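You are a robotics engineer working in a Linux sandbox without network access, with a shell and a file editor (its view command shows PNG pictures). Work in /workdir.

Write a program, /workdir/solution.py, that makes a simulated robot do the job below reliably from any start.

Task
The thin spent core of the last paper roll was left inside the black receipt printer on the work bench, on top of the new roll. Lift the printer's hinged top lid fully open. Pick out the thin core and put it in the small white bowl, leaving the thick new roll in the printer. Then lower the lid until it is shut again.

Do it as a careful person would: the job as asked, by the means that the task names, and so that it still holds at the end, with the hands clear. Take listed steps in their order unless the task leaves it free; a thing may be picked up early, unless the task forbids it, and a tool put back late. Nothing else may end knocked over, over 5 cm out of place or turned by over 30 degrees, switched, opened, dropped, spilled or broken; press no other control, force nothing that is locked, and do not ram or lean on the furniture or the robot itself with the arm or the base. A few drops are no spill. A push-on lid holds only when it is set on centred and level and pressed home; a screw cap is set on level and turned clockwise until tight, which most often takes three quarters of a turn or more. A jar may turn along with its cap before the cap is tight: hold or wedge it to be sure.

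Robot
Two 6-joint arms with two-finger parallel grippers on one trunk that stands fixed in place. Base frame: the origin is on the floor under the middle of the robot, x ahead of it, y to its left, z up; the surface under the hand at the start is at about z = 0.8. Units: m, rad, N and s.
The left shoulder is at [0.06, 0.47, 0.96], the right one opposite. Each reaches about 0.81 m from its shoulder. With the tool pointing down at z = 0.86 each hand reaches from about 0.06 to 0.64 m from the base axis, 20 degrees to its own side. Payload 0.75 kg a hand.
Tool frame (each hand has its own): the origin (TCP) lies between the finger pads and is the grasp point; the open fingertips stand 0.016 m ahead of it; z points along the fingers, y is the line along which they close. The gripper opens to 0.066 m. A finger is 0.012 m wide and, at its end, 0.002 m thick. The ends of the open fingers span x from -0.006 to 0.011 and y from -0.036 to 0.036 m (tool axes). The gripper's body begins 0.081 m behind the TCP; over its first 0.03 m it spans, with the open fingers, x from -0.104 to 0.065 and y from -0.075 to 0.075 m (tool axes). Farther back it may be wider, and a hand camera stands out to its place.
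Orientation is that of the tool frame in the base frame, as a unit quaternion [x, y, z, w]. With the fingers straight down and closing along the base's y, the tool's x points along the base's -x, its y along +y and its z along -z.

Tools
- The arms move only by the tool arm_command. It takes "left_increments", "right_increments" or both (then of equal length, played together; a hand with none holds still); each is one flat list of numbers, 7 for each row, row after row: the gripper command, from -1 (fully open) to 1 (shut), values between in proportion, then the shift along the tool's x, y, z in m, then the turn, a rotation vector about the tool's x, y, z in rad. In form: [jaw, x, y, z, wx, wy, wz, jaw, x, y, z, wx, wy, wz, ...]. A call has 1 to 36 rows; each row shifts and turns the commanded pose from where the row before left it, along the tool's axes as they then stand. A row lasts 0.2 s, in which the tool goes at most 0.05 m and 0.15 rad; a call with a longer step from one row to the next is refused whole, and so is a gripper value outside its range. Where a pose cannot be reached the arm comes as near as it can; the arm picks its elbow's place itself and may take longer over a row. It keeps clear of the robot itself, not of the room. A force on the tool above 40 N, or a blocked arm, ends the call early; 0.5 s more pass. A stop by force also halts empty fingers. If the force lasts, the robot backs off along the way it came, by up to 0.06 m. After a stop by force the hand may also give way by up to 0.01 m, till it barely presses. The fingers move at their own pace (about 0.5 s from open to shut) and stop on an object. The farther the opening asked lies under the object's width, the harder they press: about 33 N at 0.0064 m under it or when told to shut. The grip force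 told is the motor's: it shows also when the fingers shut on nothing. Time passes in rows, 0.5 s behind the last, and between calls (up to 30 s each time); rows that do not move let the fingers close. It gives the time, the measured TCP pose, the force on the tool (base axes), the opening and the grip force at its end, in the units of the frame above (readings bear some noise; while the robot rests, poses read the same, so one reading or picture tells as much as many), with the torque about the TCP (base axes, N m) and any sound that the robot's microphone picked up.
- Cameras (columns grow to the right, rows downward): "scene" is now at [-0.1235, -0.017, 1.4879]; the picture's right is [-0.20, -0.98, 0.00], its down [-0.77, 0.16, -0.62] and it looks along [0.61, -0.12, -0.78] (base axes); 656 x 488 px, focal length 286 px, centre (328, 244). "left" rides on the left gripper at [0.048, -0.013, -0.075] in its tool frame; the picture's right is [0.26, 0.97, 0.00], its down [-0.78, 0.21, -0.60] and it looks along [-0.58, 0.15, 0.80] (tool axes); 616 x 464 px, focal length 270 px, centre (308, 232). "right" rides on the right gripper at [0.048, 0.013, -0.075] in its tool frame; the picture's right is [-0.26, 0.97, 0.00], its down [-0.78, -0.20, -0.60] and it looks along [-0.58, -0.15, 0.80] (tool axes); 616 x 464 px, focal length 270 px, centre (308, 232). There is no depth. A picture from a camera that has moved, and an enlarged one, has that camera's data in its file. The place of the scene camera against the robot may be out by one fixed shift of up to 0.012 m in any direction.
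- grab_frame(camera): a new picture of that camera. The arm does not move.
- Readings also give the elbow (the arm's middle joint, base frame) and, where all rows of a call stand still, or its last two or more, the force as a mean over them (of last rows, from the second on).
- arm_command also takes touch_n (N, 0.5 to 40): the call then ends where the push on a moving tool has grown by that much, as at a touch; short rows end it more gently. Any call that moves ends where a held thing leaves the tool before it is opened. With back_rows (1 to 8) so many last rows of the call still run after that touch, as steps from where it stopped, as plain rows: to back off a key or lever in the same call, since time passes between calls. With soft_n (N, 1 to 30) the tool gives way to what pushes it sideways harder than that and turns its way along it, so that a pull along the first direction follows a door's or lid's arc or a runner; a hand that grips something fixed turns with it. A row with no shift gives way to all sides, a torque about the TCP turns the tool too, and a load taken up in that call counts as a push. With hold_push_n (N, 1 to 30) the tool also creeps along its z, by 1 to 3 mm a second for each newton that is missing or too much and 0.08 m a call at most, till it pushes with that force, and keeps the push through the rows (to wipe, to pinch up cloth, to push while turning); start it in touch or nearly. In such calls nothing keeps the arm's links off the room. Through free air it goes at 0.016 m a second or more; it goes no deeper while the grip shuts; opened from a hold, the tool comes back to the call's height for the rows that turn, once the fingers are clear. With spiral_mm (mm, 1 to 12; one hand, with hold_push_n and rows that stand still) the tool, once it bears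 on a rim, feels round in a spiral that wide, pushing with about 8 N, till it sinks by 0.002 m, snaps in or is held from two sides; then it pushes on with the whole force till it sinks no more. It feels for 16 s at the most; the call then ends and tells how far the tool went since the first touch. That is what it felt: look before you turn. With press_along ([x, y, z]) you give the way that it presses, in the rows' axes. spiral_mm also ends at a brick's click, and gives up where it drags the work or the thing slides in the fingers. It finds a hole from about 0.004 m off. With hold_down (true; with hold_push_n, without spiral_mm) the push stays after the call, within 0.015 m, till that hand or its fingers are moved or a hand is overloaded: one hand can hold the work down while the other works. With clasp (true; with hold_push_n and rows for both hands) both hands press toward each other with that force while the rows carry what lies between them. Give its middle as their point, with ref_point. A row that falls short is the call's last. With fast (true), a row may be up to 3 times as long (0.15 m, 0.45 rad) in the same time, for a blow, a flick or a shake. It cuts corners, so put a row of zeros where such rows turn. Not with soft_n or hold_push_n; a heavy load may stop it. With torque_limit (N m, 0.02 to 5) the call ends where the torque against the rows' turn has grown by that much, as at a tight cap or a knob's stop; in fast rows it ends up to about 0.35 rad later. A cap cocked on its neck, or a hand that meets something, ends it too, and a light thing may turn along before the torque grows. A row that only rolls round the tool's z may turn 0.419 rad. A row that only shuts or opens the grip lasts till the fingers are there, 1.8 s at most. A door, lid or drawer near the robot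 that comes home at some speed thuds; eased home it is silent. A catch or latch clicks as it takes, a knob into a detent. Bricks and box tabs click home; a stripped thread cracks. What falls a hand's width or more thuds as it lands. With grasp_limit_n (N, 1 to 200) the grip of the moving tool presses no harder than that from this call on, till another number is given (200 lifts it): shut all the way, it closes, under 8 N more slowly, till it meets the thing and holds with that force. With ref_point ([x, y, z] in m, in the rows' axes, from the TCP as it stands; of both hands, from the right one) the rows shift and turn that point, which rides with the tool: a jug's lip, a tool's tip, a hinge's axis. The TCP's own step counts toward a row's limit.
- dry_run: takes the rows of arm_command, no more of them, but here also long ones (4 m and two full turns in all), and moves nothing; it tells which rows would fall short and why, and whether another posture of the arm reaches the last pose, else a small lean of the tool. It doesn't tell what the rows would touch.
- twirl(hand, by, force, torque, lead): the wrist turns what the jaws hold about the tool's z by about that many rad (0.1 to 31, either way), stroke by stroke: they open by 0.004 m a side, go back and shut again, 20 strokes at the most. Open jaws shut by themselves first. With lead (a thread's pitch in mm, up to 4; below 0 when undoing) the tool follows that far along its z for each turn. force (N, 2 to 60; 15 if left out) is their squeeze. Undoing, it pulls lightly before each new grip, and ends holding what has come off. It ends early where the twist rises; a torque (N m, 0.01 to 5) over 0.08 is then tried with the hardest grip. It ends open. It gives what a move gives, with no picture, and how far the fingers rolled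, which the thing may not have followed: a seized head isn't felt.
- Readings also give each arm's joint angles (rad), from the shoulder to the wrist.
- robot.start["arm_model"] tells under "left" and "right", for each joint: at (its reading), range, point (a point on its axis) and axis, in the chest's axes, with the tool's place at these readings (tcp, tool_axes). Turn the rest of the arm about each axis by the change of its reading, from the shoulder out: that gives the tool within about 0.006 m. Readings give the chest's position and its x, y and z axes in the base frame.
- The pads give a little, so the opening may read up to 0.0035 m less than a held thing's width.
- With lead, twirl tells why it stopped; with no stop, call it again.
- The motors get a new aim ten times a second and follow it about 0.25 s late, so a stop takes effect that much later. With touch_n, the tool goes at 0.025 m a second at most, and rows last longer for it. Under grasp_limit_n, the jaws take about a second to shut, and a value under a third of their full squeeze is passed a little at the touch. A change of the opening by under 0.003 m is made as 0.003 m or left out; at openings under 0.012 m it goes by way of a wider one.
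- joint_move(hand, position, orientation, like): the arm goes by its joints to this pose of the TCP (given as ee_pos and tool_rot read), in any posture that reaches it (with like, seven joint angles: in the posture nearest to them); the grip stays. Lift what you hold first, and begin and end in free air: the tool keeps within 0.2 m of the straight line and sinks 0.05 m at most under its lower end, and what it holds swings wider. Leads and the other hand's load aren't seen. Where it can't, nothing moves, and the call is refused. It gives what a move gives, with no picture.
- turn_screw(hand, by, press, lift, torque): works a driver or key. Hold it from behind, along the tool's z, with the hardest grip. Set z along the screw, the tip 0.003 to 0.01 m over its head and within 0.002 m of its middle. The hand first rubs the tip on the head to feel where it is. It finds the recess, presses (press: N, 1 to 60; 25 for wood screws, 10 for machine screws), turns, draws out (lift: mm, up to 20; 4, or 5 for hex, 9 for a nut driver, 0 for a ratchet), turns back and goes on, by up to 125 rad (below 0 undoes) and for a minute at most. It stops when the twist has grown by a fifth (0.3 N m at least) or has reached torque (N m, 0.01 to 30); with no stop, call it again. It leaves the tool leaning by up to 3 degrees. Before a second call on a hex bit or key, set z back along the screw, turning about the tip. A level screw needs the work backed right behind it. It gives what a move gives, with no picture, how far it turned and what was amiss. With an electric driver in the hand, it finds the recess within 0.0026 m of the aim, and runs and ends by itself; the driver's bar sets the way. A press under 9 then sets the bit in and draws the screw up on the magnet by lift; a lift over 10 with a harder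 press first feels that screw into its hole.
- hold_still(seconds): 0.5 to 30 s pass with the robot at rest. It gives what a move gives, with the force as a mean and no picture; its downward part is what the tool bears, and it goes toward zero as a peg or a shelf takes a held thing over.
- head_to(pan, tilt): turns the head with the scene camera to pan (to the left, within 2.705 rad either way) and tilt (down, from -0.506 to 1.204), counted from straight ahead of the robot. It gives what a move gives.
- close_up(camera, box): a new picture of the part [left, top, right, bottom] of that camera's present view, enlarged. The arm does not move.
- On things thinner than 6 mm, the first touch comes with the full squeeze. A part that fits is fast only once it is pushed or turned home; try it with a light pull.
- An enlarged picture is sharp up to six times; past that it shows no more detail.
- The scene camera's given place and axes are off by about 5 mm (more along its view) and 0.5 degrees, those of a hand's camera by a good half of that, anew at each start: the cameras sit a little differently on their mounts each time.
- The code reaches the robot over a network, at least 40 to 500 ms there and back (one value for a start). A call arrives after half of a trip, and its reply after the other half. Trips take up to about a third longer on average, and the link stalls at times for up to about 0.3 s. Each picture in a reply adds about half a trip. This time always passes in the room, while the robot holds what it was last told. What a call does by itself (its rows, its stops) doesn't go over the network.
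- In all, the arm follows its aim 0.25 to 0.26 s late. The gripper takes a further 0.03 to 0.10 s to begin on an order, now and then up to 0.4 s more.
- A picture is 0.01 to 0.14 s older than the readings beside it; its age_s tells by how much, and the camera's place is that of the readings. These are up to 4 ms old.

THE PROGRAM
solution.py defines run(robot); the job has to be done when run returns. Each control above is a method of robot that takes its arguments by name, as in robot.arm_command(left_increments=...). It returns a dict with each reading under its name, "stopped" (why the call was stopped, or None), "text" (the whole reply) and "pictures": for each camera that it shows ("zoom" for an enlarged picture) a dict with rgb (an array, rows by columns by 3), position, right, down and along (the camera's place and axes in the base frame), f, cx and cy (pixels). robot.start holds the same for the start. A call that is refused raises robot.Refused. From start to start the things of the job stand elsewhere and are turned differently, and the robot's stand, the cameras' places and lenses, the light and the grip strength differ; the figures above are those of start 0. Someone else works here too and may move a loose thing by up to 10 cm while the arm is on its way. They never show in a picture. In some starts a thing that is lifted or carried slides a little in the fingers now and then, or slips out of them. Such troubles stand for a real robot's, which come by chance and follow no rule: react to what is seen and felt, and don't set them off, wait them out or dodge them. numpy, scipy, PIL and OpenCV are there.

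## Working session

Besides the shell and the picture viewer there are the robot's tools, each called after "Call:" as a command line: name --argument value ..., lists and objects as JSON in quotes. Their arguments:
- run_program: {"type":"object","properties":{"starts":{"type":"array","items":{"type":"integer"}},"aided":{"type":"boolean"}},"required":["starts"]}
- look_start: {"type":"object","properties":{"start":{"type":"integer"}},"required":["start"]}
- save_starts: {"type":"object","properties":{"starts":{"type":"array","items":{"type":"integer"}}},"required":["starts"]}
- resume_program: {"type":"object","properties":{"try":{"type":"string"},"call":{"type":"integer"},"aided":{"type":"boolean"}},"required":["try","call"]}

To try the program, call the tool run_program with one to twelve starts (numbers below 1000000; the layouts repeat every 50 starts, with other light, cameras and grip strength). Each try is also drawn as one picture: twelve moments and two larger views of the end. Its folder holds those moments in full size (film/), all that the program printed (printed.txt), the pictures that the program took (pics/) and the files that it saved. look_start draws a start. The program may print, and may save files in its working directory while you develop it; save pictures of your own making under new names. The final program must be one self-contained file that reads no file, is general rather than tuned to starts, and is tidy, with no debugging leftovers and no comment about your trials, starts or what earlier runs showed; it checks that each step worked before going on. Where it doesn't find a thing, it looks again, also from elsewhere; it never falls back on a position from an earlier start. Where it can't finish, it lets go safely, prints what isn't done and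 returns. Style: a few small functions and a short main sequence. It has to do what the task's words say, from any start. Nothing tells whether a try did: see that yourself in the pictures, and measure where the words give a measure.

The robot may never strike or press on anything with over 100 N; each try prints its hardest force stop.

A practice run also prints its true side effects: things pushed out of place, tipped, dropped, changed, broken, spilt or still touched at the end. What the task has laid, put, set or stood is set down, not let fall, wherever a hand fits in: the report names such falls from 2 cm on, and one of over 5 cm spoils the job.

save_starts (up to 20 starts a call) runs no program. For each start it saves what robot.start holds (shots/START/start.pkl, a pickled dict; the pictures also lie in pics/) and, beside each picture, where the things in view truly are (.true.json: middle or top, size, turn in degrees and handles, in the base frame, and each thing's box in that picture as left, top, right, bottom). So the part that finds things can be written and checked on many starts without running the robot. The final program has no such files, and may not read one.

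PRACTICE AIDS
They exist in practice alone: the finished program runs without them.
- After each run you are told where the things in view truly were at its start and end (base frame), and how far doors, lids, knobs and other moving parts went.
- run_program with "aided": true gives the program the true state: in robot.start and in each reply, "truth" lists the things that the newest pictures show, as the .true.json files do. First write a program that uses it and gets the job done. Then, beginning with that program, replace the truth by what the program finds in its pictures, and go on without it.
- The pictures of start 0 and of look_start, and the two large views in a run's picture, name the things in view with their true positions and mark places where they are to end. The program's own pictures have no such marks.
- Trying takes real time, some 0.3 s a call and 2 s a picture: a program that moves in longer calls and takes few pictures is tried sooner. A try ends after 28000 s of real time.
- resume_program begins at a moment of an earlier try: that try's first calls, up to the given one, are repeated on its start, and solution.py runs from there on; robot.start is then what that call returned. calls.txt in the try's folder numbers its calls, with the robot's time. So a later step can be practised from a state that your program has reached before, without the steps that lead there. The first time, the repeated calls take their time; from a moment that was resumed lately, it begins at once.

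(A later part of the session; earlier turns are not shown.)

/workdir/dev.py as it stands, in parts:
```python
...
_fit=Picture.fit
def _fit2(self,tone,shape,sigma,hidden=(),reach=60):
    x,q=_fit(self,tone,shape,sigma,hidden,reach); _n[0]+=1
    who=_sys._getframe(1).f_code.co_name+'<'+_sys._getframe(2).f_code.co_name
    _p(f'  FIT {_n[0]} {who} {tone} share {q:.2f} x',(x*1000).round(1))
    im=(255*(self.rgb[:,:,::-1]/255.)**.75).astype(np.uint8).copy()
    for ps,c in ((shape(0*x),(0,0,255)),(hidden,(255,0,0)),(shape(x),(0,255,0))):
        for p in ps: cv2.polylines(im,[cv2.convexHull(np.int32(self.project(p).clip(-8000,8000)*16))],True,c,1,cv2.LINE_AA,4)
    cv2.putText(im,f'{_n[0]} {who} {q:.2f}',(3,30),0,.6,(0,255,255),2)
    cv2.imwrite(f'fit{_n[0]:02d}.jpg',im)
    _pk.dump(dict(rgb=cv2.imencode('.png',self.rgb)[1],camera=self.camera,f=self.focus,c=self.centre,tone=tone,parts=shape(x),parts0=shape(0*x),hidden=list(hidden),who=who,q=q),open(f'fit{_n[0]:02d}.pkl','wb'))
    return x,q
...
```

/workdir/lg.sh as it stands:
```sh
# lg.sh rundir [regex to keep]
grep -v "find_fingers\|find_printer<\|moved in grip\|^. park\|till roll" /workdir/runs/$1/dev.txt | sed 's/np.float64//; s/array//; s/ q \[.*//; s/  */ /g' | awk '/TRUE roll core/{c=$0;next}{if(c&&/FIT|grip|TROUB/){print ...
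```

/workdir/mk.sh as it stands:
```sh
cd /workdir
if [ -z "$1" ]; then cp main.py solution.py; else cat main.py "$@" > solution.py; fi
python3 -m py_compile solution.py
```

Call:
run_program --starts '[2,9,19,50,52,53,55,57,59,62,64,69]' --aided true

```text
start 2: the program ran to its end; ended at 20 s after 14 calls; force stops 0; side effects: none; picture: runs/014_start2/film.png
truly, at the start (base frame, m): receipt printer paper lid middle [0.524, 0.2, 0.912], turned to -0.0 degrees (shut 0.0, open 95.0); spent roll core middle [0.45, 0.2, 0.94], turned -90.0 degrees; small bowl middle [0.408, -0.119, 0.821], turned -19.0 degrees; receipt printer middle [0.5, 0.2, 0.861], turned -90.0 degrees; leather strap middle [0.565, -0.5, 0.802], turned -92.0 degrees
truly, at the end (base frame, m): receipt printer paper lid middle [0.524, 0.2, 0.912], turned to -0.0 degrees (shut 0.0, open 95.0); spent roll core middle [0.45, 0.2, 0.94], turned -90.0 degrees; small bowl middle [0.408, -0.119, 0.821], turned -19.0 degrees; receipt printer middle [0.5, 0.2, 0.861], turned -90.0 degrees; receipt printer cord middle [0.64, 0.176, 0.836]; ribbon bracelet middle [0.575, 0.44, 0.811], turned -90.0 degrees; receipt printer plug middle [0.698, 0.2, 0.821], turned -90.0 degrees; box lid middle [0.692, 0.41, 0.832], turned -86.0 degrees; gift box middle [0.692, 0.41, 0.816], turned -86.0 degrees; tag drawer middle [0.457, 0.355, 0.669], slid to 0.0 (shut 0.0, open 0.32); care card middle [0.585, 0.028, 0.801], turned -90.0 degrees; woven bracelet middle [0.8, 0.265, 0.816], turned -90.0 degrees; sponge middle [0.6, 0.6, 0.816]; leather strap middle [0.565, -0.5, 0.802], turned -92.0 degrees; velvet tray middle [0.8, 0.22, 0.811], turned -90.0 degrees; braided bracelet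 middle [0.8, 0.175, 0.813], turned -90.0 degrees
truly, parts that move: receipt printer paper lid turns from 0 (shut) to 95 (open) degrees: -0 at the start, -0 to -0 on the way, -0 at the end; tag drawer slides from 0 (shut) to 320 (open) mm: 0 at the start, 0 to 0 on the way, 0 at the end
ubt,
               ~~~~~~~~~~~~~~~~~~^^^^^^^^^^^^^^^^^^^^^^^^^^^^^^^^^^^^^^^^^^^^^^^^^^^^^^^^^^^^^^^^^^^^^^^^^^^^^^^^
                                  int(1200 * doubt))
                                  ^^^^^^^^^^^^^^^^^^
TypeError: _fit2() takes from 4 to 6 positional arguments but 7 were given

start 9: the program ran to its end; ended at 17 s after 15 calls; force stops 0; side effects: none; picture: runs/014_start9/film.png
truly, at the start (base frame, m): receipt printer paper lid middle [0.474, 0.15, 0.912], turned to -0.0 degrees (shut 0.0, open 95.0); spent roll core middle [0.4, 0.15, 0.94], turned -90.0 degrees; small bowl middle [0.476, -0.15, 0.821], turned 175.0 degrees; receipt printer middle [0.45, 0.15, 0.861], turned -90.0 degrees; leather strap middle [0.515, -0.55, 0.802], turned -92.0 degrees; receipt printer cord middle [0.59, 0.126, 0.836]; corded bracelet middle [0.55, -0.34, 0.808], turned -90.0 degrees
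truly, at the end (base frame, m): receipt printer paper lid middle [0.474, 0.15, 0.912], turned to -0.0 degrees (shut 0.0, open 95.0); spent roll core middle [0.4, 0.15, 0.94], turned -90.0 degrees; small bowl middle [0.476, -0.15, 0.821], turned 175.0 degrees; receipt printer middle [0.45, 0.15, 0.861], turned -90.0 degrees; care card middle [0.535, -0.022, 0.801], turned -90.0 degrees; receipt printer cord middle [0.59, 0.126, 0.836]; receipt printer plug middle [0.648, 0.15, 0.821], turned -90.0 degrees; ink pad middle [0.69, -0.05, 0.808], turned -90.0 degrees; leather key fob middle [0.615, -0.159, 0.803], turned -90.0 degrees; ribbon bracelet middle [0.525, 0.39, 0.811], turned -90.0 degrees; sponge middle [0.55, 0.55, 0.816]; braided bracelet middle [0.75, 0.125, 0.813], turned -90.0 degrees; velvet tray middle [0.75, 0.17, 0.811], turned -90.0 degrees; ribbon bracelet middle [0.625, -0.25, 0.812], turned -90.0 degrees; box lid middle [0.642, 0.36, 0.832], turned -86.0 degrees; woven bracelet middle [0.75, 0.215, 0.816], turned -90.0 degrees
truly, parts that move: receipt printer paper lid turns from 0 (shut) to 95 (open) degrees: -0 at the start, -0 to -0 on the way, -0 at the end
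ubt,
               ~~~~~~~~~~~~~~~~~~^^^^^^^^^^^^^^^^^^^^^^^^^^^^^^^^^^^^^^^^^^^^^^^^^^^^^^^^^^^^^^^^^^^^^^^^^^^^^^^^
                                  int(1200 * doubt))
                                  ^^^^^^^^^^^^^^^^^^
TypeError: _fit2() takes from 4 to 6 positional arguments but 7 were given

start 19: the program ran to its end; ended at 19 s after 14 calls; force stops 0; side effects: none; picture: runs/014_start19/film.png
truly, at the start (base frame, m): receipt printer paper lid middle [0.474, 0.2, 0.912], turned to -0.0 degrees (shut 0.0, open 95.0); spent roll core middle [0.4, 0.2, 0.94], turned -90.0 degrees; small bowl middle [0.375, 0.019, 0.821], turned 1.0 degrees; receipt printer middle [0.45, 0.2, 0.861], turned -90.0 degrees; leather strap middle [0.515, -0.5, 0.802], turned -92.0 degrees; ribbon bracelet middle [0.525, 0.44, 0.811], turned -90.0 degrees; leather strap middle [0.57, -0.48, 0.802], turned -90.0 degrees; receipt printer cord middle [0.59, 0.176, 0.836]
truly, at the end (base frame, m): receipt printer paper lid middle [0.474, 0.2, 0.912], turned to -0.0 degrees (shut 0.0, open 95.0); spent roll core middle [0.4, 0.2, 0.94], turned -90.0 degrees; small bowl middle [0.375, 0.019, 0.821], turned 1.0 degrees; receipt printer middle [0.45, 0.2, 0.861], turned -90.0 degrees; receipt printer cord middle [0.59, 0.176, 0.836]; ribbon bracelet middle [0.525, 0.44, 0.811], turned -90.0 degrees; receipt printer plug middle [0.648, 0.2, 0.821], turned -90.0 degrees; box lid middle [0.642, 0.41, 0.832], turned -86.0 degrees; gift box middle [0.642, 0.41, 0.816], turned -86.0 degrees; care card middle [0.535, 0.028, 0.801], turned -90.0 degrees; leather strap middle [0.515, -0.5, 0.802], turned -92.0 degrees; woven bracelet middle [0.75, 0.265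, 0.816], turned -90.0 degrees; leather strap middle [0.57, -0.48, 0.802], turned -90.0 degrees; velvet tray middle [0.75, 0.22, 0.811], turned -90.0 degrees; sponge middle [0.55, 0.6, 0.816]; braided bracelet middle [0.75, 0.175, 0.813], turned -90.0 degrees
truly, parts that move: receipt printer paper lid turns from 0 (shut) to 95 (open) degrees: -0 at the start, -0 to -0 on the way, -0 at the end
ubt,
               ~~~~~~~~~~~~~~~~~~^^^^^^^^^^^^^^^^^^^^^^^^^^^^^^^^^^^^^^^^^^^^^^^^^^^^^^^^^^^^^^^^^^^^^^^^^^^^^^^^
                                  int(1200 * doubt))
                                  ^^^^^^^^^^^^^^^^^^
TypeError: _fit2() takes from 4 to 6 positional arguments but 7 were given

start 50: the program ran to its end; ended at 20 s after 14 calls; force stops 0; side effects: none; picture: runs/014_start50/film.png
truly, at the start (base frame, m): receipt printer paper lid middle [0.474, 0.1, 0.912], turned to -0.0 degrees (shut 0.0, open 95.0); spent roll core middle [0.4, 0.1, 0.94], turned -90.0 degrees; small bowl middle [0.399, -0.086, 0.821], turned -53.0 degrees; receipt printer middle [0.45, 0.1, 0.861], turned -90.0 degrees; care card middle [0.535, -0.072, 0.801], turned -90.0 degrees; ribbon bracelet middle [0.525, 0.34, 0.811], turned -90.0 degrees
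truly, at the end (base frame, m): receipt printer paper lid middle [0.474, 0.1, 0.912], turned to -0.0 degrees (shut 0.0, open 95.0); spent roll core middle [0.4, 0.1, 0.94], turned -90.0 degrees; small bowl middle [0.399, -0.086, 0.821], turned -53.0 degrees; receipt printer middle [0.45, 0.1, 0.861], turned -90.0 degrees; till roll middle [0.466, 0.103, 0.845], turned -90.0 degrees; receipt printer cord middle [0.59, 0.076, 0.836]; care card middle [0.535, -0.072, 0.801], turned -90.0 degrees; receipt printer plug middle [0.648, 0.1, 0.821], turned -90.0 degrees; leather key fob middle [0.55, -0.21, 0.803], turned -90.0 degrees; ink pad middle [0.69, -0.1, 0.808], turned -90.0 degrees; leather key fob middle [0.615, -0.21, 0.803], turned -90.0 degrees; ribbon bracelet middle [0.525, 0.34, 0.811], turned -90.0 degrees; sponge middle [0.55, 0.5, 0.816]; braided bracelet middle [0.75, 0.075, 0.813], turned -90.0 degrees; velvet tray middle [0.75, 0.12, 0.811], turned -90.0 degrees; box lid middle [0.642, 0.31, 0.832], turned -86.0 degrees
truly, parts that move: receipt printer paper lid turns from 0 (shut) to 95 (open) degrees: -0 at the start, -0 to -0 on the way, -0 at the end
ubt,
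               ~~~~~~~~~~~~~~~~~~^^^^^^^^^^^^^^^^^^^^^^^^^^^^^^^^^^^^^^^^^^^^^^^^^^^^^^^^^^^^^^^^^^^^^^^^^^^^^^^^
                                  int(1200 * doubt))
                                  ^^^^^^^^^^^^^^^^^^
TypeError: _fit2() takes from 4 to 6 positional arguments but 7 were given

start 52: the program ran to its end; ended at 16 s after 14 calls; force stops 0; side effects: none; picture: runs/014_start52/film.png
truly, at the start (base frame, m): receipt printer paper lid middle [0.524, 0.2, 0.912], turned to -0.0 degrees (shut 0.0, open 95.0); spent roll core middle [0.45, 0.2, 0.94], turned -90.0 degrees; small bowl middle [0.408, -0.119, 0.821], turned -19.0 degrees; receipt printer middle [0.5, 0.2, 0.861], turned -90.0 degrees; leather strap middle [0.565, -0.5, 0.802], turned -92.0 degrees
truly, at the end (base frame, m): receipt printer paper lid middle [0.524, 0.2, 0.912], turned to -0.0 degrees (shut 0.0, open 95.0); spent roll core middle [0.45, 0.2, 0.94], turned -90.0 degrees; small bowl middle [0.408, -0.119, 0.821], turned -19.0 degrees; receipt printer middle [0.5, 0.2, 0.861], turned -90.0 degrees; receipt printer cord middle [0.64, 0.176, 0.836]; ribbon bracelet middle [0.575, 0.44, 0.811], turned -90.0 degrees; receipt printer plug middle [0.698, 0.2, 0.821], turned -90.0 degrees; box lid middle [0.692, 0.41, 0.832], turned -86.0 degrees; gift box middle [0.692, 0.41, 0.816], turned -86.0 degrees; care card middle [0.585, 0.028, 0.801], turned -90.0 degrees; tag drawer middle [0.457, 0.355, 0.669], slid to 0.0 (shut 0.0, open 0.32); woven bracelet middle [0.8, 0.265, 0.816], turned -90.0 degrees; velvet tray middle [0.8, 0.22, 0.811], turned -90.0 degrees; sponge middle [0.6, 0.6, 0.816]; braided bracelet middle [0.8, 0.175, 0.813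], turned -90.0 degrees; leather strap middle [0.565, -0.5, 0.802], turned -92.0 degrees
truly, parts that move: receipt printer paper lid turns from 0 (shut) to 95 (open) degrees: -0 at the start, -0 to -0 on the way, -0 at the end; tag drawer slides from 0 (shut) to 320 (open) mm: 0 at the start, 0 to 0 on the way, 0 at the end; brown fob key ring turns from -120 (shut) to 120 (open) degrees: -0.1 at the start, -0.1 to -0.1 on the way, -0.1 at the end
ubt,
               ~~~~~~~~~~~~~~~~~~^^^^^^^^^^^^^^^^^^^^^^^^^^^^^^^^^^^^^^^^^^^^^^^^^^^^^^^^^^^^^^^^^^^^^^^^^^^^^^^^
                                  int(1200 * doubt))
                                  ^^^^^^^^^^^^^^^^^^
TypeError: _fit2() takes from 4 to 6 positional arguments but 7 were given

start 53: the program ran to its end; ended at 18 s after 14 calls; force stops 0; side effects: none; picture: runs/014_start53/film.png
truly, at the start (base frame, m): receipt printer paper lid middle [0.524, 0.15, 0.912], turned to -0.0 degrees (shut 0.0, open 95.0); spent roll core middle [0.45, 0.15, 0.94], turned -90.0 degrees; small bowl middle [0.479, -0.206, 0.821], turned -154.0 degrees; receipt printer middle [0.5, 0.15, 0.861], turned -90.0 degrees
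truly, at the end (base frame, m): receipt printer paper lid middle [0.524, 0.15, 0.912], turned to -0.0 degrees (shut 0.0, open 95.0); spent roll core middle [0.45, 0.15, 0.94], turned -90.0 degrees; small bowl middle [0.479, -0.206, 0.821], turned -154.0 degrees; receipt printer middle [0.5, 0.15, 0.861], turned -90.0 degrees; ribbon bracelet middle [0.575, 0.39, 0.811], turned -90.0 degrees; receipt printer plug middle [0.698, 0.15, 0.821], turned -90.0 degrees; box lid middle [0.692, 0.36, 0.832], turned -86.0 degrees; gift box middle [0.692, 0.36, 0.816], turned -86.0 degrees; care card middle [0.585, -0.022, 0.801], turned -90.0 degrees; tag drawer middle [0.457, 0.305, 0.669], slid to 0.0 (shut 0.0, open 0.32); woven bracelet middle [0.8, 0.215, 0.816], turned -90.0 degrees; velvet tray middle [0.8, 0.17, 0.811], turned -90.0 degrees; sponge middle [0.6, 0.55, 0.816]; leather strap middle [0.565, -0.55, 0.802], turned -92.0 degrees; braided bracelet middle [0.8, 0.125, 0.813], turned -90.0 degrees; corded bracelet middle [0.6, -0.34, 0.808], turned -90.0 degrees
truly, parts that move: receipt printer paper lid turns from 0 (shut) to 95 (open) degrees: -0 at the start, -0 to -0 on the way, -0 at the end; tag drawer slides from 0 (shut) to 320 (open) mm: 0 at the start, 0 to 0 on the way, 0 at the end
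ubt,
               ~~~~~~~~~~~~~~~~~~^^^^^^^^^^^^^^^^^^^^^^^^^^^^^^^^^^^^^^^^^^^^^^^^^^^^^^^^^^^^^^^^^^^^^^^^^^^^^^^^
                                  int(1200 * doubt))
                                  ^^^^^^^^^^^^^^^^^^
TypeError: _fit2() takes from 4 to 6 positional arguments but 7 were given

start 55: the program ran to its end; ended at 18 s after 14 calls; force stops 0; side effects: none; picture: runs/014_start55/film.png
truly, at the start (base frame, m): receipt printer paper lid middle [0.474, 0.2, 0.912], turned to -0.0 degrees (shut 0.0, open 95.0); spent roll core middle [0.4, 0.2, 0.94], turned -90.0 degrees; small bowl middle [0.296, -0.091, 0.821], turned 4.0 degrees; receipt printer middle [0.45, 0.2, 0.861], turned -90.0 degrees; leather strap middle [0.515, -0.5, 0.802], turned -92.0 degrees; leather strap middle [0.57, -0.48, 0.802], turned -90.0 degrees
truly, at the end (base frame, m): receipt printer paper lid middle [0.474, 0.2, 0.912], turned to -0.0 degrees (shut 0.0, open 95.0); spent roll core middle [0.4, 0.2, 0.94], turned -90.0 degrees; small bowl middle [0.296, -0.091, 0.821], turned 4.0 degrees; receipt printer middle [0.45, 0.2, 0.861], turned -90.0 degrees; receipt printer cord middle [0.59, 0.176, 0.836]; ribbon bracelet middle [0.525, 0.44, 0.811], turned -90.0 degrees; receipt printer plug middle [0.648, 0.2, 0.821], turned -90.0 degrees; box lid middle [0.642, 0.41, 0.832], turned -86.0 degrees; care card middle [0.535, 0.028, 0.801], turned -90.0 degrees; gift box middle [0.642, 0.41, 0.816], turned -86.0 degrees; leather strap middle [0.515, -0.5, 0.802], turned -92.0 degrees; woven bracelet middle [0.75, 0.265, 0.816], turned -90.0 degrees; velvet tray middle [0.75, 0.22, 0.811], turned -90.0 degrees; leather strap middle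 [0.57, -0.48, 0.802], turned -90.0 degrees; braided bracelet middle [0.75, 0.175, 0.813], turned -90.0 degrees; sponge middle [0.55, 0.6, 0.816]
truly, parts that move: receipt printer paper lid turns from 0 (shut) to 95 (open) degrees: -0 at the start, -0 to -0 on the way, -0 at the end
ubt,
               ~~~~~~~~~~~~~~~~~~^^^^^^^^^^^^^^^^^^^^^^^^^^^^^^^^^^^^^^^^^^^^^^^^^^^^^^^^^^^^^^^^^^^^^^^^^^^^^^^^
                                  int(1200 * doubt))
                                  ^^^^^^^^^^^^^^^^^^
TypeError: _fit2() takes from 4 to 6 positional arguments but 7 were given

start 57: the program ran to its end; ended at 16 s after 14 calls; force stops 0; side effects: none; picture: runs/014_start57/film.png
truly, at the start (base frame, m): receipt printer paper lid middle [0.474, 0.15, 0.912], turned to -0.0 degrees (shut 0.0, open 95.0); spent roll core middle [0.4, 0.15, 0.94], turned -90.0 degrees; small bowl middle [0.392, -0.156, 0.821], turned -177.0 degrees; receipt printer middle [0.45, 0.15, 0.861], turned -90.0 degrees; leather strap middle [0.515, -0.55, 0.802], turned -92.0 degrees; receipt printer cord middle [0.59, 0.126, 0.836]; corded bracelet middle [0.55, -0.34, 0.808], turned -90.0 degrees; leather strap middle [0.57, -0.53, 0.802], turned -90.0 degrees
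truly, at the end (base frame, m): receipt printer paper lid middle [0.474, 0.15, 0.912], turned to -0.0 degrees (shut 0.0, open 95.0); spent roll core middle [0.4, 0.15, 0.94], turned -90.0 degrees; small bowl middle [0.392, -0.156, 0.821], turned -177.0 degrees; receipt printer middle [0.45, 0.15, 0.861], turned -90.0 degrees; care card middle [0.535, -0.022, 0.801], turned -90.0 degrees; receipt printer cord middle [0.59, 0.126, 0.836]; receipt printer plug middle [0.648, 0.15, 0.821], turned -90.0 degrees; leather key fob middle [0.55, -0.159, 0.803], turned -90.0 degrees; ink pad middle [0.69, -0.05, 0.808], turned -90.0 degrees; leather key fob middle [0.615, -0.159, 0.803], turned -90.0 degrees; ribbon bracelet middle [0.525, 0.39, 0.811], turned -90.0 degrees; sponge middle [0.55, 0.55, 0.816]; braided bracelet middle [0.75, 0.125, 0.813], turned -90.0 degrees; velvet tray middle [0.75, 0.17, 0.811], turned -90.0 degrees; box lid middle [0.642, 0.36, 0.832], turned -86.0 degrees; ribbon bracelet middle [0.625, -0.25, 0.812], turned -90.0 degrees
truly, parts that move: receipt printer paper lid turns from 0 (shut) to 95 (open) degrees: -0 at the start, -0 to -0 on the way, -0 at the end
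ubt,
               ~~~~~~~~~~~~~~~~~~^^^^^^^^^^^^^^^^^^^^^^^^^^^^^^^^^^^^^^^^^^^^^^^^^^^^^^^^^^^^^^^^^^^^^^^^^^^^^^^^
                                  int(1200 * doubt))
                                  ^^^^^^^^^^^^^^^^^^
TypeError: _fit2() takes from 4 to 6 positional arguments but 7 were given

start 59: the program ran to its end; ended at 19 s after 16 calls; force stops 0; side effects: none; picture: runs/014_start59/film.png
truly, at the start (base frame, m): receipt printer paper lid middle [0.474, 0.15, 0.912], turned to -0.0 degrees (shut 0.0, open 95.0); spent roll core middle [0.4, 0.15, 0.94], turned -90.0 degrees; small bowl middle [0.476, -0.15, 0.821], turned 175.0 degrees; receipt printer middle [0.45, 0.15, 0.861], turned -90.0 degrees; leather strap middle [0.515, -0.55, 0.802], turned -92.0 degrees; corded bracelet middle [0.55, -0.34, 0.808], turned -90.0 degrees
truly, at the end (base frame, m): receipt printer paper lid middle [0.474, 0.15, 0.912], turned to -0.0 degrees (shut 0.0, open 95.0); spent roll core middle [0.4, 0.15, 0.94], turned -90.0 degrees; small bowl middle [0.476, -0.15, 0.821], turned 175.0 degrees; receipt printer middle [0.45, 0.15, 0.861], turned -90.0 degrees; till roll middle [0.466, 0.153, 0.845], turned -90.0 degrees; care card middle [0.535, -0.022, 0.801], turned -90.0 degrees; receipt printer cord middle [0.59, 0.126, 0.836]; receipt printer plug middle [0.648, 0.15, 0.821], turned -90.0 degrees; ink pad middle [0.69, -0.05, 0.808], turned -90.0 degrees; ribbon bracelet middle [0.525, 0.39, 0.811], turned -90.0 degrees; leather key fob middle [0.615, -0.159, 0.803], turned -90.0 degrees; sponge middle [0.55, 0.55, 0.816]; braided bracelet middle [0.75, 0.125, 0.813], turned -90.0 degrees; box lid middle [0.642, 0.36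, 0.832], turned -86.0 degrees; velvet tray middle [0.75, 0.17, 0.811], turned -90.0 degrees; gift box middle [0.642, 0.36, 0.816], turned -86.0 degrees
truly, parts that move: receipt printer paper lid turns from 0 (shut) to 95 (open) degrees: -0 at the start, -0 to -0 on the way, -0 at the end
ubt,
               ~~~~~~~~~~~~~~~~~~^^^^^^^^^^^^^^^^^^^^^^^^^^^^^^^^^^^^^^^^^^^^^^^^^^^^^^^^^^^^^^^^^^^^^^^^^^^^^^^^
                                  int(1200 * doubt))
                                  ^^^^^^^^^^^^^^^^^^
TypeError: _fit2() takes from 4 to 6 positional arguments but 7 were given

start 62: the program ran to its end; ended at 17 s after 14 calls; force stops 0; side effects: none; picture: runs/014_start62/film.png
truly, at the start (base frame, m): receipt printer paper lid middle [0.474, 0.2, 0.912], turned to -0.0 degrees (shut 0.0, open 95.0); spent roll core middle [0.4, 0.2, 0.94], turned -90.0 degrees; small bowl middle [0.293, -0.05, 0.821], turned 105.0 degrees; receipt printer middle [0.45, 0.2, 0.861], turned -90.0 degrees; leather strap middle [0.515, -0.5, 0.802], turned -92.0 degrees; ribbon bracelet middle [0.525, 0.44, 0.811], turned -90.0 degrees; receipt printer cord middle [0.59, 0.176, 0.836]; leather strap middle [0.57, -0.48, 0.802], turned -90.0 degrees
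truly, at the end (base frame, m): receipt printer paper lid middle [0.474, 0.2, 0.912], turned to -0.0 degrees (shut 0.0, open 95.0); spent roll core middle [0.4, 0.2, 0.94], turned -90.0 degrees; small bowl middle [0.293, -0.05, 0.821], turned 105.0 degrees; receipt printer middle [0.45, 0.2, 0.861], turned -90.0 degrees; receipt printer cord middle [0.59, 0.176, 0.836]; ribbon bracelet middle [0.525, 0.44, 0.811], turned -90.0 degrees; receipt printer plug middle [0.648, 0.2, 0.821], turned -90.0 degrees; box lid middle [0.642, 0.41, 0.832], turned -86.0 degrees; gift box middle [0.642, 0.41, 0.816], turned -86.0 degrees; care card middle [0.535, 0.028, 0.801], turned -90.0 degrees; leather strap middle [0.515, -0.5, 0.802], turned -92.0 degrees; leather strap middle [0.57, -0.48, 0.802], turned -90.0 degrees; woven bracelet middle [0.75, 0.265, 0.816], turned -90.0 degrees; velvet tray middle [0.75, 0.22, 0.811], turned -90.0 degrees; corded bracelet middle [0.55, -0.29, 0.808], turned -90.0 degrees; braided bracelet middle [0.75, 0.175, 0.813], turned -90.0 degrees
truly, parts that move: receipt printer paper lid turns from 0 (shut) to 95 (open) degrees: -0 at the start, -0 to -0 on the way, -0 at the end
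ubt,
               ~~~~~~~~~~~~~~~~~~^^^^^^^^^^^^^^^^^^^^^^^^^^^^^^^^^^^^^^^^^^^^^^^^^^^^^^^^^^^^^^^^^^^^^^^^^^^^^^^^
                                  int(1200 * doubt))
                                  ^^^^^^^^^^^^^^^^^^
TypeError: _fit2() takes from 4 to 6 positional arguments but 7 were given

start 64: the program ran to its end; ended at 18 s after 14 calls; force stops 0; side effects: none; picture: runs/014_start64/film.png
truly, at the start (base frame, m): receipt printer paper lid middle [0.474, 0.15, 0.912], turned to -0.0 degrees (shut 0.0, open 95.0); spent roll core middle [0.4, 0.15, 0.94], turned -90.0 degrees; small bowl middle [0.343, -0.034, 0.821], turned -107.0 degrees; receipt printer middle [0.45, 0.15, 0.861], turned -90.0 degrees; leather strap middle [0.515, -0.55, 0.802], turned -92.0 degrees; corded bracelet middle [0.55, -0.34, 0.808], turned -90.0 degrees; leather strap middle [0.57, -0.53, 0.802], turned -90.0 degrees
truly, at the end (base frame, m): receipt printer paper lid middle [0.474, 0.15, 0.912], turned to -0.0 degrees (shut 0.0, open 95.0); spent roll core middle [0.4, 0.15, 0.94], turned -90.0 degrees; small bowl middle [0.343, -0.034, 0.821], turned -107.0 degrees; receipt printer middle [0.45, 0.15, 0.861], turned -90.0 degrees; ribbon bracelet middle [0.525, 0.39, 0.811], turned -90.0 degrees; receipt printer plug middle [0.648, 0.15, 0.821], turned -90.0 degrees; box lid middle [0.642, 0.36, 0.832], turned -86.0 degrees; gift box middle [0.642, 0.36, 0.816], turned -86.0 degrees; care card middle [0.535, -0.022, 0.801], turned -90.0 degrees; leather strap middle [0.515, -0.55, 0.802], turned -92.0 degrees; woven bracelet middle [0.75, 0.215, 0.816], turned -90.0 degrees; sponge middle [0.55, 0.55, 0.816]; corded bracelet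 middle [0.55, -0.34, 0.808], turned -90.0 degrees; velvet tray middle [0.75, 0.17, 0.811], turned -90.0 degrees; braided bracelet middle [0.75, 0.125, 0.813], turned -90.0 degrees; leather strap middle [0.57, -0.53, 0.802], turned -90.0 degrees
truly, parts that move: receipt printer paper lid turns from 0 (shut) to 95 (open) degrees: -0 at the start, -0 to -0 on the way, -0 at the end
ubt,
               ~~~~~~~~~~~~~~~~~~^^^^^^^^^^^^^^^^^^^^^^^^^^^^^^^^^^^^^^^^^^^^^^^^^^^^^^^^^^^^^^^^^^^^^^^^^^^^^^^^
                                  int(1200 * doubt))
                                  ^^^^^^^^^^^^^^^^^^
TypeError: _fit2() takes from 4 to 6 positional arguments but 7 were given

start 69: the program ran to its end; ended at 15 s after 14 calls; force stops 0; side effects: none; picture: runs/014_start69/film.png
truly, at the start (base frame, m): receipt printer paper lid middle [0.474, 0.2, 0.912], turned to -0.0 degrees (shut 0.0, open 95.0); spent roll core middle [0.4, 0.2, 0.94], turned -90.0 degrees; small bowl middle [0.375, 0.019, 0.821], turned 1.0 degrees; receipt printer middle [0.45, 0.2, 0.861], turned -90.0 degrees; leather strap middle [0.515, -0.5, 0.802], turned -92.0 degrees; ribbon bracelet middle [0.525, 0.44, 0.811], turned -90.0 degrees; leather strap middle [0.57, -0.48, 0.802], turned -90.0 degrees; receipt printer cord middle [0.59, 0.176, 0.836]
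truly, at the end (base frame, m): receipt printer paper lid middle [0.474, 0.2, 0.912], turned to -0.0 degrees (shut 0.0, open 95.0); spent roll core middle [0.4, 0.2, 0.94], turned -90.0 degrees; small bowl middle [0.375, 0.019, 0.821], turned 1.0 degrees; receipt printer middle [0.45, 0.2, 0.861], turned -90.0 degrees; receipt printer cord middle [0.59, 0.176, 0.836]; ribbon bracelet middle [0.525, 0.44, 0.811], turned -90.0 degrees; receipt printer plug middle [0.648, 0.2, 0.821], turned -90.0 degrees; box lid middle [0.642, 0.41, 0.832], turned -86.0 degrees; gift box middle [0.642, 0.41, 0.816], turned -86.0 degrees; care card middle [0.535, 0.028, 0.801], turned -90.0 degrees; leather strap middle [0.515, -0.5, 0.802], turned -92.0 degrees; woven bracelet middle [0.75, 0.265, 0.816], turned -90.0 degrees; leather strap middle [0.57, -0.48, 0.802], turned -90.0 degrees; velvet tray middle [0.75, 0.22, 0.811], turned -90.0 degrees; braided bracelet middle [0.75, 0.175, 0.813], turned -90.0 degrees; corded bracelet middle [0.55, -0.29, 0.808], turned -90.0 degrees
truly, parts that move: receipt printer paper lid turns from 0 (shut) to 95 (open) degrees: -0 at the start, -0 to -0 on the way, -0 at the end
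ubt,
               ~~~~~~~~~~~~~~~~~~^^^^^^^^^^^^^^^^^^^^^^^^^^^^^^^^^^^^^^^^^^^^^^^^^^^^^^^^^^^^^^^^^^^^^^^^^^^^^^^^
                                  int(1200 * doubt))
                                  ^^^^^^^^^^^^^^^^^^
TypeError: _fit2() takes from 4 to 6 positional arguments but 7 were given
```

```bash
cd /workdir && sed -i 's/def _fit2(self,tone,shape,sigma,hidden=(),reach=60):/def _fit2(self,tone,shape,sigma,hidden=(),*aa,**kk):/; s/_fit(self,tone,shape,sigma,hidden,reach)/_fit(self,tone,shape,sigma,hidden,*aa,**kk)/' dev.py && rm -rf runs/014_*; bash mk.sh dev.py
```

```text
(no output)
```

Call:
run_program --starts '[2,9]' --aided true

```text
start 2: the program ran to its end; ended at 238 s after 144 calls; force stops 0; side effects: none; picture: runs/015_start2/film.png
truly, at the start (base frame, m): receipt printer paper lid middle [0.524, 0.2, 0.912], turned to -0.0 degrees (shut 0.0, open 95.0); spent roll core middle [0.45, 0.2, 0.94], turned -90.0 degrees; small bowl middle [0.408, -0.119, 0.821], turned -19.0 degrees; receipt printer middle [0.5, 0.2, 0.861], turned -90.0 degrees; leather strap middle [0.565, -0.5, 0.802], turned -92.0 degrees
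truly, at the end (base frame, m): receipt printer paper lid middle [0.517, 0.204, 0.912], turned to -0.0 degrees (shut 0.0, open 95.0); spent roll core middle [0.409, -0.118, 0.828], turned 88.0 degrees; small bowl middle [0.408, -0.119, 0.821], turned -19.0 degrees; receipt printer middle [0.493, 0.203, 0.861], turned -89.0 degrees; ribbon bracelet middle [0.575, 0.44, 0.811], turned -90.0 degrees; leather strap middle [0.565, -0.5, 0.802], turned -92.0 degrees
truly, parts that move: receipt printer paper lid turns from 0 (shut) to 95 (open) degrees: -0 at the start, -0 to 94.6 on the way, -0 at the end; tag drawer slides from 0 (shut) to 320 (open) mm: 0 at the start, 0 to 0 on the way, 0 at the end; brown fob key ring turns from -120 (shut) to 120 (open) degrees: -0.1 at the start, -0.1 to -0.1 on the way, -0.1 at the end; strap drawer slides from 0 (shut) to 320 (open) mm: 0 at the start, 0 to 0 on the way, 0 at the end; teal fob key ring turns from -120 (shut) to 120 (open) degrees: -0.1 at the start, -0.1 to -0.1 on the way, -0.1 at the end; teal fob rivet slides from 0 (shut) to 3 (open) mm: 0 at the start, 0 to 0 on the way, 0 at the end; tool drawer slides from 0 (shut) to 320 (open) mm: 0 at the start, 0 to 0 on the way, 0 at the end; burnisher switch turns from 0 (shut) to 60 (open) degrees: 0 at the start, 0 to 0 on the way, 0 at the end
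Done: the core is in the bowl and the lid is shut.

start 9: the program ran to its end; ended at 150 s after 111 calls; force stops 0; side effects: none; picture: runs/015_start9/film.png
truly, at the start (base frame, m): receipt printer paper lid middle [0.474, 0.15, 0.912], turned to -0.0 degrees (shut 0.0, open 95.0); spent roll core middle [0.4, 0.15, 0.94], turned -90.0 degrees; small bowl middle [0.476, -0.15, 0.821], turned 175.0 degrees; receipt printer middle [0.45, 0.15, 0.861], turned -90.0 degrees; leather strap middle [0.515, -0.55, 0.802], turned -92.0 degrees; receipt printer cord middle [0.59, 0.126, 0.836]; corded bracelet middle [0.55, -0.34, 0.808], turned -90.0 degrees
truly, at the end (base frame, m): receipt printer paper lid middle [0.469, 0.15, 0.912], turned to -0.0 degrees (shut 0.0, open 95.0); spent roll core middle [0.476, -0.152, 0.828], turned -92.0 degrees; small bowl middle [0.476, -0.15, 0.821], turned 175.0 degrees; ribbon bracelet middle [0.525, 0.39, 0.811], turned -90.0 degrees; sponge middle [0.55, 0.55, 0.816]; leather strap middle [0.515, -0.55, 0.802], turned -92.0 degrees; corded bracelet middle [0.55, -0.34, 0.808], turned -90.0 degrees; receipt printer middle [0.446, 0.15, 0.861], turned -90.0 degrees; leather strap middle [0.57, -0.53, 0.802], turned -90.0 degrees; box lid middle [0.642, 0.36, 0.832], turned -86.0 degrees
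truly, parts that move: receipt printer paper lid turns from 0 (shut) to 95 (open) degrees: -0 at the start, -0 to 95 on the way, -0 at the end; burnishing wheel turns from 0 (shut) to 360 (open) degrees: -0 at the start, -0 to -0 on the way, -0 at the end; burnisher switch turns from 0 (shut) to 60 (open) degrees: 0 at the start, 0 to 0 on the way, 0 at the end; press ram slides from 0 (shut) to 30 (open) mm: 0 at the start, 0 to 0 on the way, 0 at the end; brown fob key ring turns from -120 (shut) to 120 (open) degrees: -0.1 at the start, -0.1 to -0.1 on the way, -0.1 at the end; teal fob rivet slides from 0 (shut) to 3 (open) mm: 0 at the start, 0 to 0 on the way, 0 at the end; teal fob key ring turns from -120 (shut) to 120 (open) degrees: -0.1 at the start, -0.1 to -0.1 on the way, -0.1 at the end; brown fob rivet slides from 0 (shut) to 3 (open) mm: 0 at the start, 0 to 0 on the way, 0 at the end
Done: the core is in the bowl and the lid is shut.
```

```bash
cd /workdir && for r in 010_start0 010_start2 011_start19 011_start2; do echo == $r; bash lg.sh $r 'TRUE small|TROUB' | head -5; done; bash lg.sh 011_start2 | grep -B9 -A3 -m1 "TROUB" | cut -c1-130; bash lg.sh 011_start19 | grep -B9 -A3 -m1 "TROUB" | cut -c1-130
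```

```text
== 010_start0
 TRUE small bowl ([0.399, -0.086, 0.821], -53.0, 0)
 TRUE small bowl ([0.394, -0.054, 0.821], -43.0, 0)
== 010_start2
 TRUE small bowl ([0.408, -0.119, 0.821], -19.0, 0)
== 011_start19
 TRUE small bowl ([0.375, 0.019, 0.821], 1.0, 0)
 TRUE small bowl ([0.377, 0.023, 0.821], 0.0, 0)
TROUBLE the right hand does not see the core where it was
TROUBLE the right hand does not see the core where it was
TROUBLE the right hand does not see the core where it was
== 011_start2
 TRUE small bowl ([0.408, -0.119, 0.821], -19.0, 0)
TROUBLE the left hand does not see the core where it was
TROUBLE the right hand does not see the core where it was
 TRUE small bowl ([0.408, -0.118, 0.821], -19.0, 0)
 FIT 28 find_white<find_bowl white share 0.65 x [-11.7 1. 1.1 -0. ]
 find_bowl (([ 0.4103, -0.117 , 0.8011]), (-0.0)) 
 FIT 29 find_white<find_core white share 0.34 x [2. 0.2 0.4 0.7]
 FIT 30 find_white<find_core white share 0.41 x [ 1.3 -2. 0.5 -262.6]
 FIT 31 find_white<find_core white share 0.35 x [-2.4 -5.9 0.8 47.8]
 FIT 32 find_white<find_core white share 0.52 x [ 4.1 5.9 3.9 13. ]
 find_core (([0.4476, 0.1865, 0.9409]), (90.7)) 
l take_core t135 to [0.447 0.257 1.018] err [-2. 2.8 -0.6] rot [0.5 0.3 0.3] w 0.0498 F [1. 0. 7.]
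 FIT 33 sight<take_core white share 0.14 x [ 25.6 4.8 3.7 -24.1 4.2 20.9]
TROUBLE the left hand does not see the core where it was
 grip [(0.0657, 0.0), (0.066, 0.1)]
 FIT 35 find_white<find_bowl white share 0.68 x [-14.4 -3.4 0.9 0. ]
 find_bowl (([ 0.4076, -0.1214, 0.8009]), (0.0)) 
 find_bowl (([0.3875, 0.0248, 0.8015]), (0.0)) 
 FIT 44 find_white<find_core white share 0.38 x [ 6.2 3. 1.8 -2.4]
 FIT 45 find_white<find_core white share 0.47 x [ 0.2 -2.3 0.5 -26.9]
 FIT 46 find_white<find_core white share 0.32 x [-2.1 -1.1 -0.5 2. ]
 FIT 47 find_white<find_core white share 0.39 x [ 1.7 1. 0.4 -257.5]
 FIT 48 find_white<find_core white share 0.53 x [ 3.2 -0. 0.3 -5.6]
 find_core (([ 0.5492, -0.442 , 0.8113]), (89.7)) 
r take_core t199 to [ 0.549 -0.513 0.889] err [1.8 1.4 5.8] rot [ 0.1 -0.2 -0.4] w 0.0495 F [ 4. -3. 7.]
 FIT 49 sight<take_core white share 0.31 x [-1. 5.3 -3.1 8.2 -8.2 14.6]
TROUBLE the right hand does not see the core where it was
 grip [(0.0656, 0.1), (0.0655, 0.1)]
 FIT 51 find_white<find_bowl white share 0.12 x [-25.6 -3. -0.3 0. ]
 FIT 52 find_white<find_bowl white share 0.55 x [-10.7 -10.2 1.4 0. ]
```

```bash
cd /workdir && bash lg.sh 011_start2 | grep -B9 -A1 "TROUBLE the right" | cut -c1-130; bash lg.sh 010_start0 | grep -B6 -A3 "0.394, -0.054" | cut -c1-130; bash lg.sh 015_start2 'TRUE roll|grip|TEXT|lay_core' | cut -c1-120
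```

```text
 FIT 37 find_white<find_core white share 0.65 x [ 0.9 -5.5 4.7 49.6]
 find_core (([0.3849, 0.0025, 0.8157]), (2.8)) 
r take_core t155 to [ 0.314 -0.001 0.893] err [-0.3 -0.5 -8.1] rot [-1.3 0.2 0.4] w 0.0501 F [-0. 5. 6.]
 FIT 38 sight<take_core white share 0.93 x [-8.9 3. -5.1 -2.2 9.1 3.6]
r take_core t158 to [0.357 0.001 0.865] err [1.6 1.1 3.2] rot [ 0.3 -0.2 0.3] w 0.0501 F [ -9. -17. 2.]
r take_core t159 to [0.357 0.001 0.865] err [ 0.4 -5. -5. ] rot [-0.8 0.1 -0.5] w 0.0501 F [-2. -7. 2.]
r take_core t160 to [0.357 0.001 0.865] err [ 2.1 -0.1 -0.5] rot [ 0. -0.1 -0.4] w 0.0501 F [ -6. -12. -0.]
 TRUE roll core ([0.46, -0.034, 0.811], 2.0, 0)
 FIT 39 sight<take_core white share 0.00 x [ 0.1 -0.3 0.2 0.3 -0.2 -0. ]
TROUBLE the right hand does not see the core where it was
 grip [(0.0657, 0.0), (0.066, 0.0)]
 TRUE paper lid 94.9
l withdraw t65 to [0.504 0.116 1.11 ] err [ 4.5 -1.5 -12. ] rot [0.7 0.5 0.4] w 0.0655 F [ 15. -17. 3.]
l withdraw t68 to [0.3 0.44 1.1 ] err [1.4 3.2 0.7] rot [ 0.2 -0.1 -0.2] w 0.0655 F [11. -3. 5.]
 find_printer (([0.4575, 0.1186, 0.8 ]), (-0.2)) 95.4
 FIT 21 find_white<find_bowl white share 0.79 x [ 6.8 -7.1 0.8 -0. ]
 find_bowl (([ 0.4048, -0.0691, 0.8008]), (-0.0)) 
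 TRUE small bowl ([0.394, -0.054, 0.821], -43.0, 0)
r carry t74 to [ 0.372 -0.109 0.895] err [ 0.5 1.8 -1. ] rot [-0.9 -0.3 0.5] w 0.0214 F [ -2. -0. -10.]
 TRUE roll core ([0.377, -0.121, 0.875], -133.0, 8)
 FIT 22 find_held<core_to_bowl white share 0.58 x [ 3.1 6.8 5.9 -71.5]
 TRUE roll core ([0.45, 0.2, 0.94], -90.0, 0)
 grip [(0.0216, 9.6), (0.066, 0.0)]
 TRUE roll core ([0.452, 0.2, 0.977], -90.0, 1)
l lay_core t47 to [0.374 0. 0.847] err [-2. -2.3 -1.2] rot [-0.2 0.1 -0.1] w 0.0216 F [ 1. -5. 5.]
l lay_core t49 to [0.374 0. 0.847] err [-0.3 -0. -2.8] rot [-0.1 0.1 -0.1] w 0.0216 F [ 7. -17. -6.]
l lay_core t52 to [0.374 0. 0.817] err [1.2 2.4 0.5] rot [ 0.1 -0. -0. ] w 0.0216 F [-3. 5. 5.]
 TRUE roll core ([0.39, 0.006, 0.812], 3.0, 4)
 grip [(0.0315, 0.0), (0.066, 0.1)]
l lay_core t56 to [0.374 0. 0.877] err [ 1.8 0.8 -2.3] rot [ 0.3 -0.3 0.3] w 0.0315 F [ 1. 1. -9.]
 TRUE roll core ([0.39, 0.006, 0.811], 3.0, 0)
 grip [(0.0657, 0.1), (0.066, 0.0)]
 grip [(0.0498, 19.4), (0.066, 0.0)]
 grip [(0.0657, 0.0), (0.066, 0.1)]
 grip [(0.0657, 0.0), (0.0216, 9.5)]
 TRUE roll core ([0.389, 0.003, 0.845], 3.0, 2)
 TRUE roll core ([0.437, -0.349, 0.85], 86.0, 6)
 TRUE roll core ([0.421, -0.165, 0.892], 87.0, 4)
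 TRUE roll core ([0.421, -0.165, 0.892], 87.0, 5)
 TRUE roll core ([0.406, -0.118, 0.865], 87.0, 3)
r lay_core t174 to [ 0.41 -0.125 0.87 ] err [-0.2 -0.1 -0.4] rot [ 0. -0.1 -0.2] w 0.0216 F [-14. -9. 0.]
r lay_core t177 to [ 0.41 -0.125 0.84 ] err [-0.3 0.8 0.7] rot [ 0. -0.1 0.3] w 0.0216 F [-0. 0. 4.]
 TRUE roll core ([0.409, -0.117, 0.83], 87.0, 2)
 grip [(0.0657, 0.1), (0.0315, 0.0)]
r lay_core t181 to [ 0.41 -0.125 0.9 ] err [2. 0.1 7.1] rot [ 0.1 -0.7 -0.3] w 0.0315 F [-2. -1. -9.]
 TRUE roll core ([0.409, -0.118, 0.828], 88.0, 2)
 grip [(0.0657, 0.2), (0.0657, 0.1)]
 grip [(0.0495, 18.1), (0.0657, 0.0)]
 TEXT heard: click
 grip [(0.0657, 0.0), (0.0657, 0.0)]
```

```bash
cd /workdir
cp main.py main_v3.py
```

```text
(no output)
```

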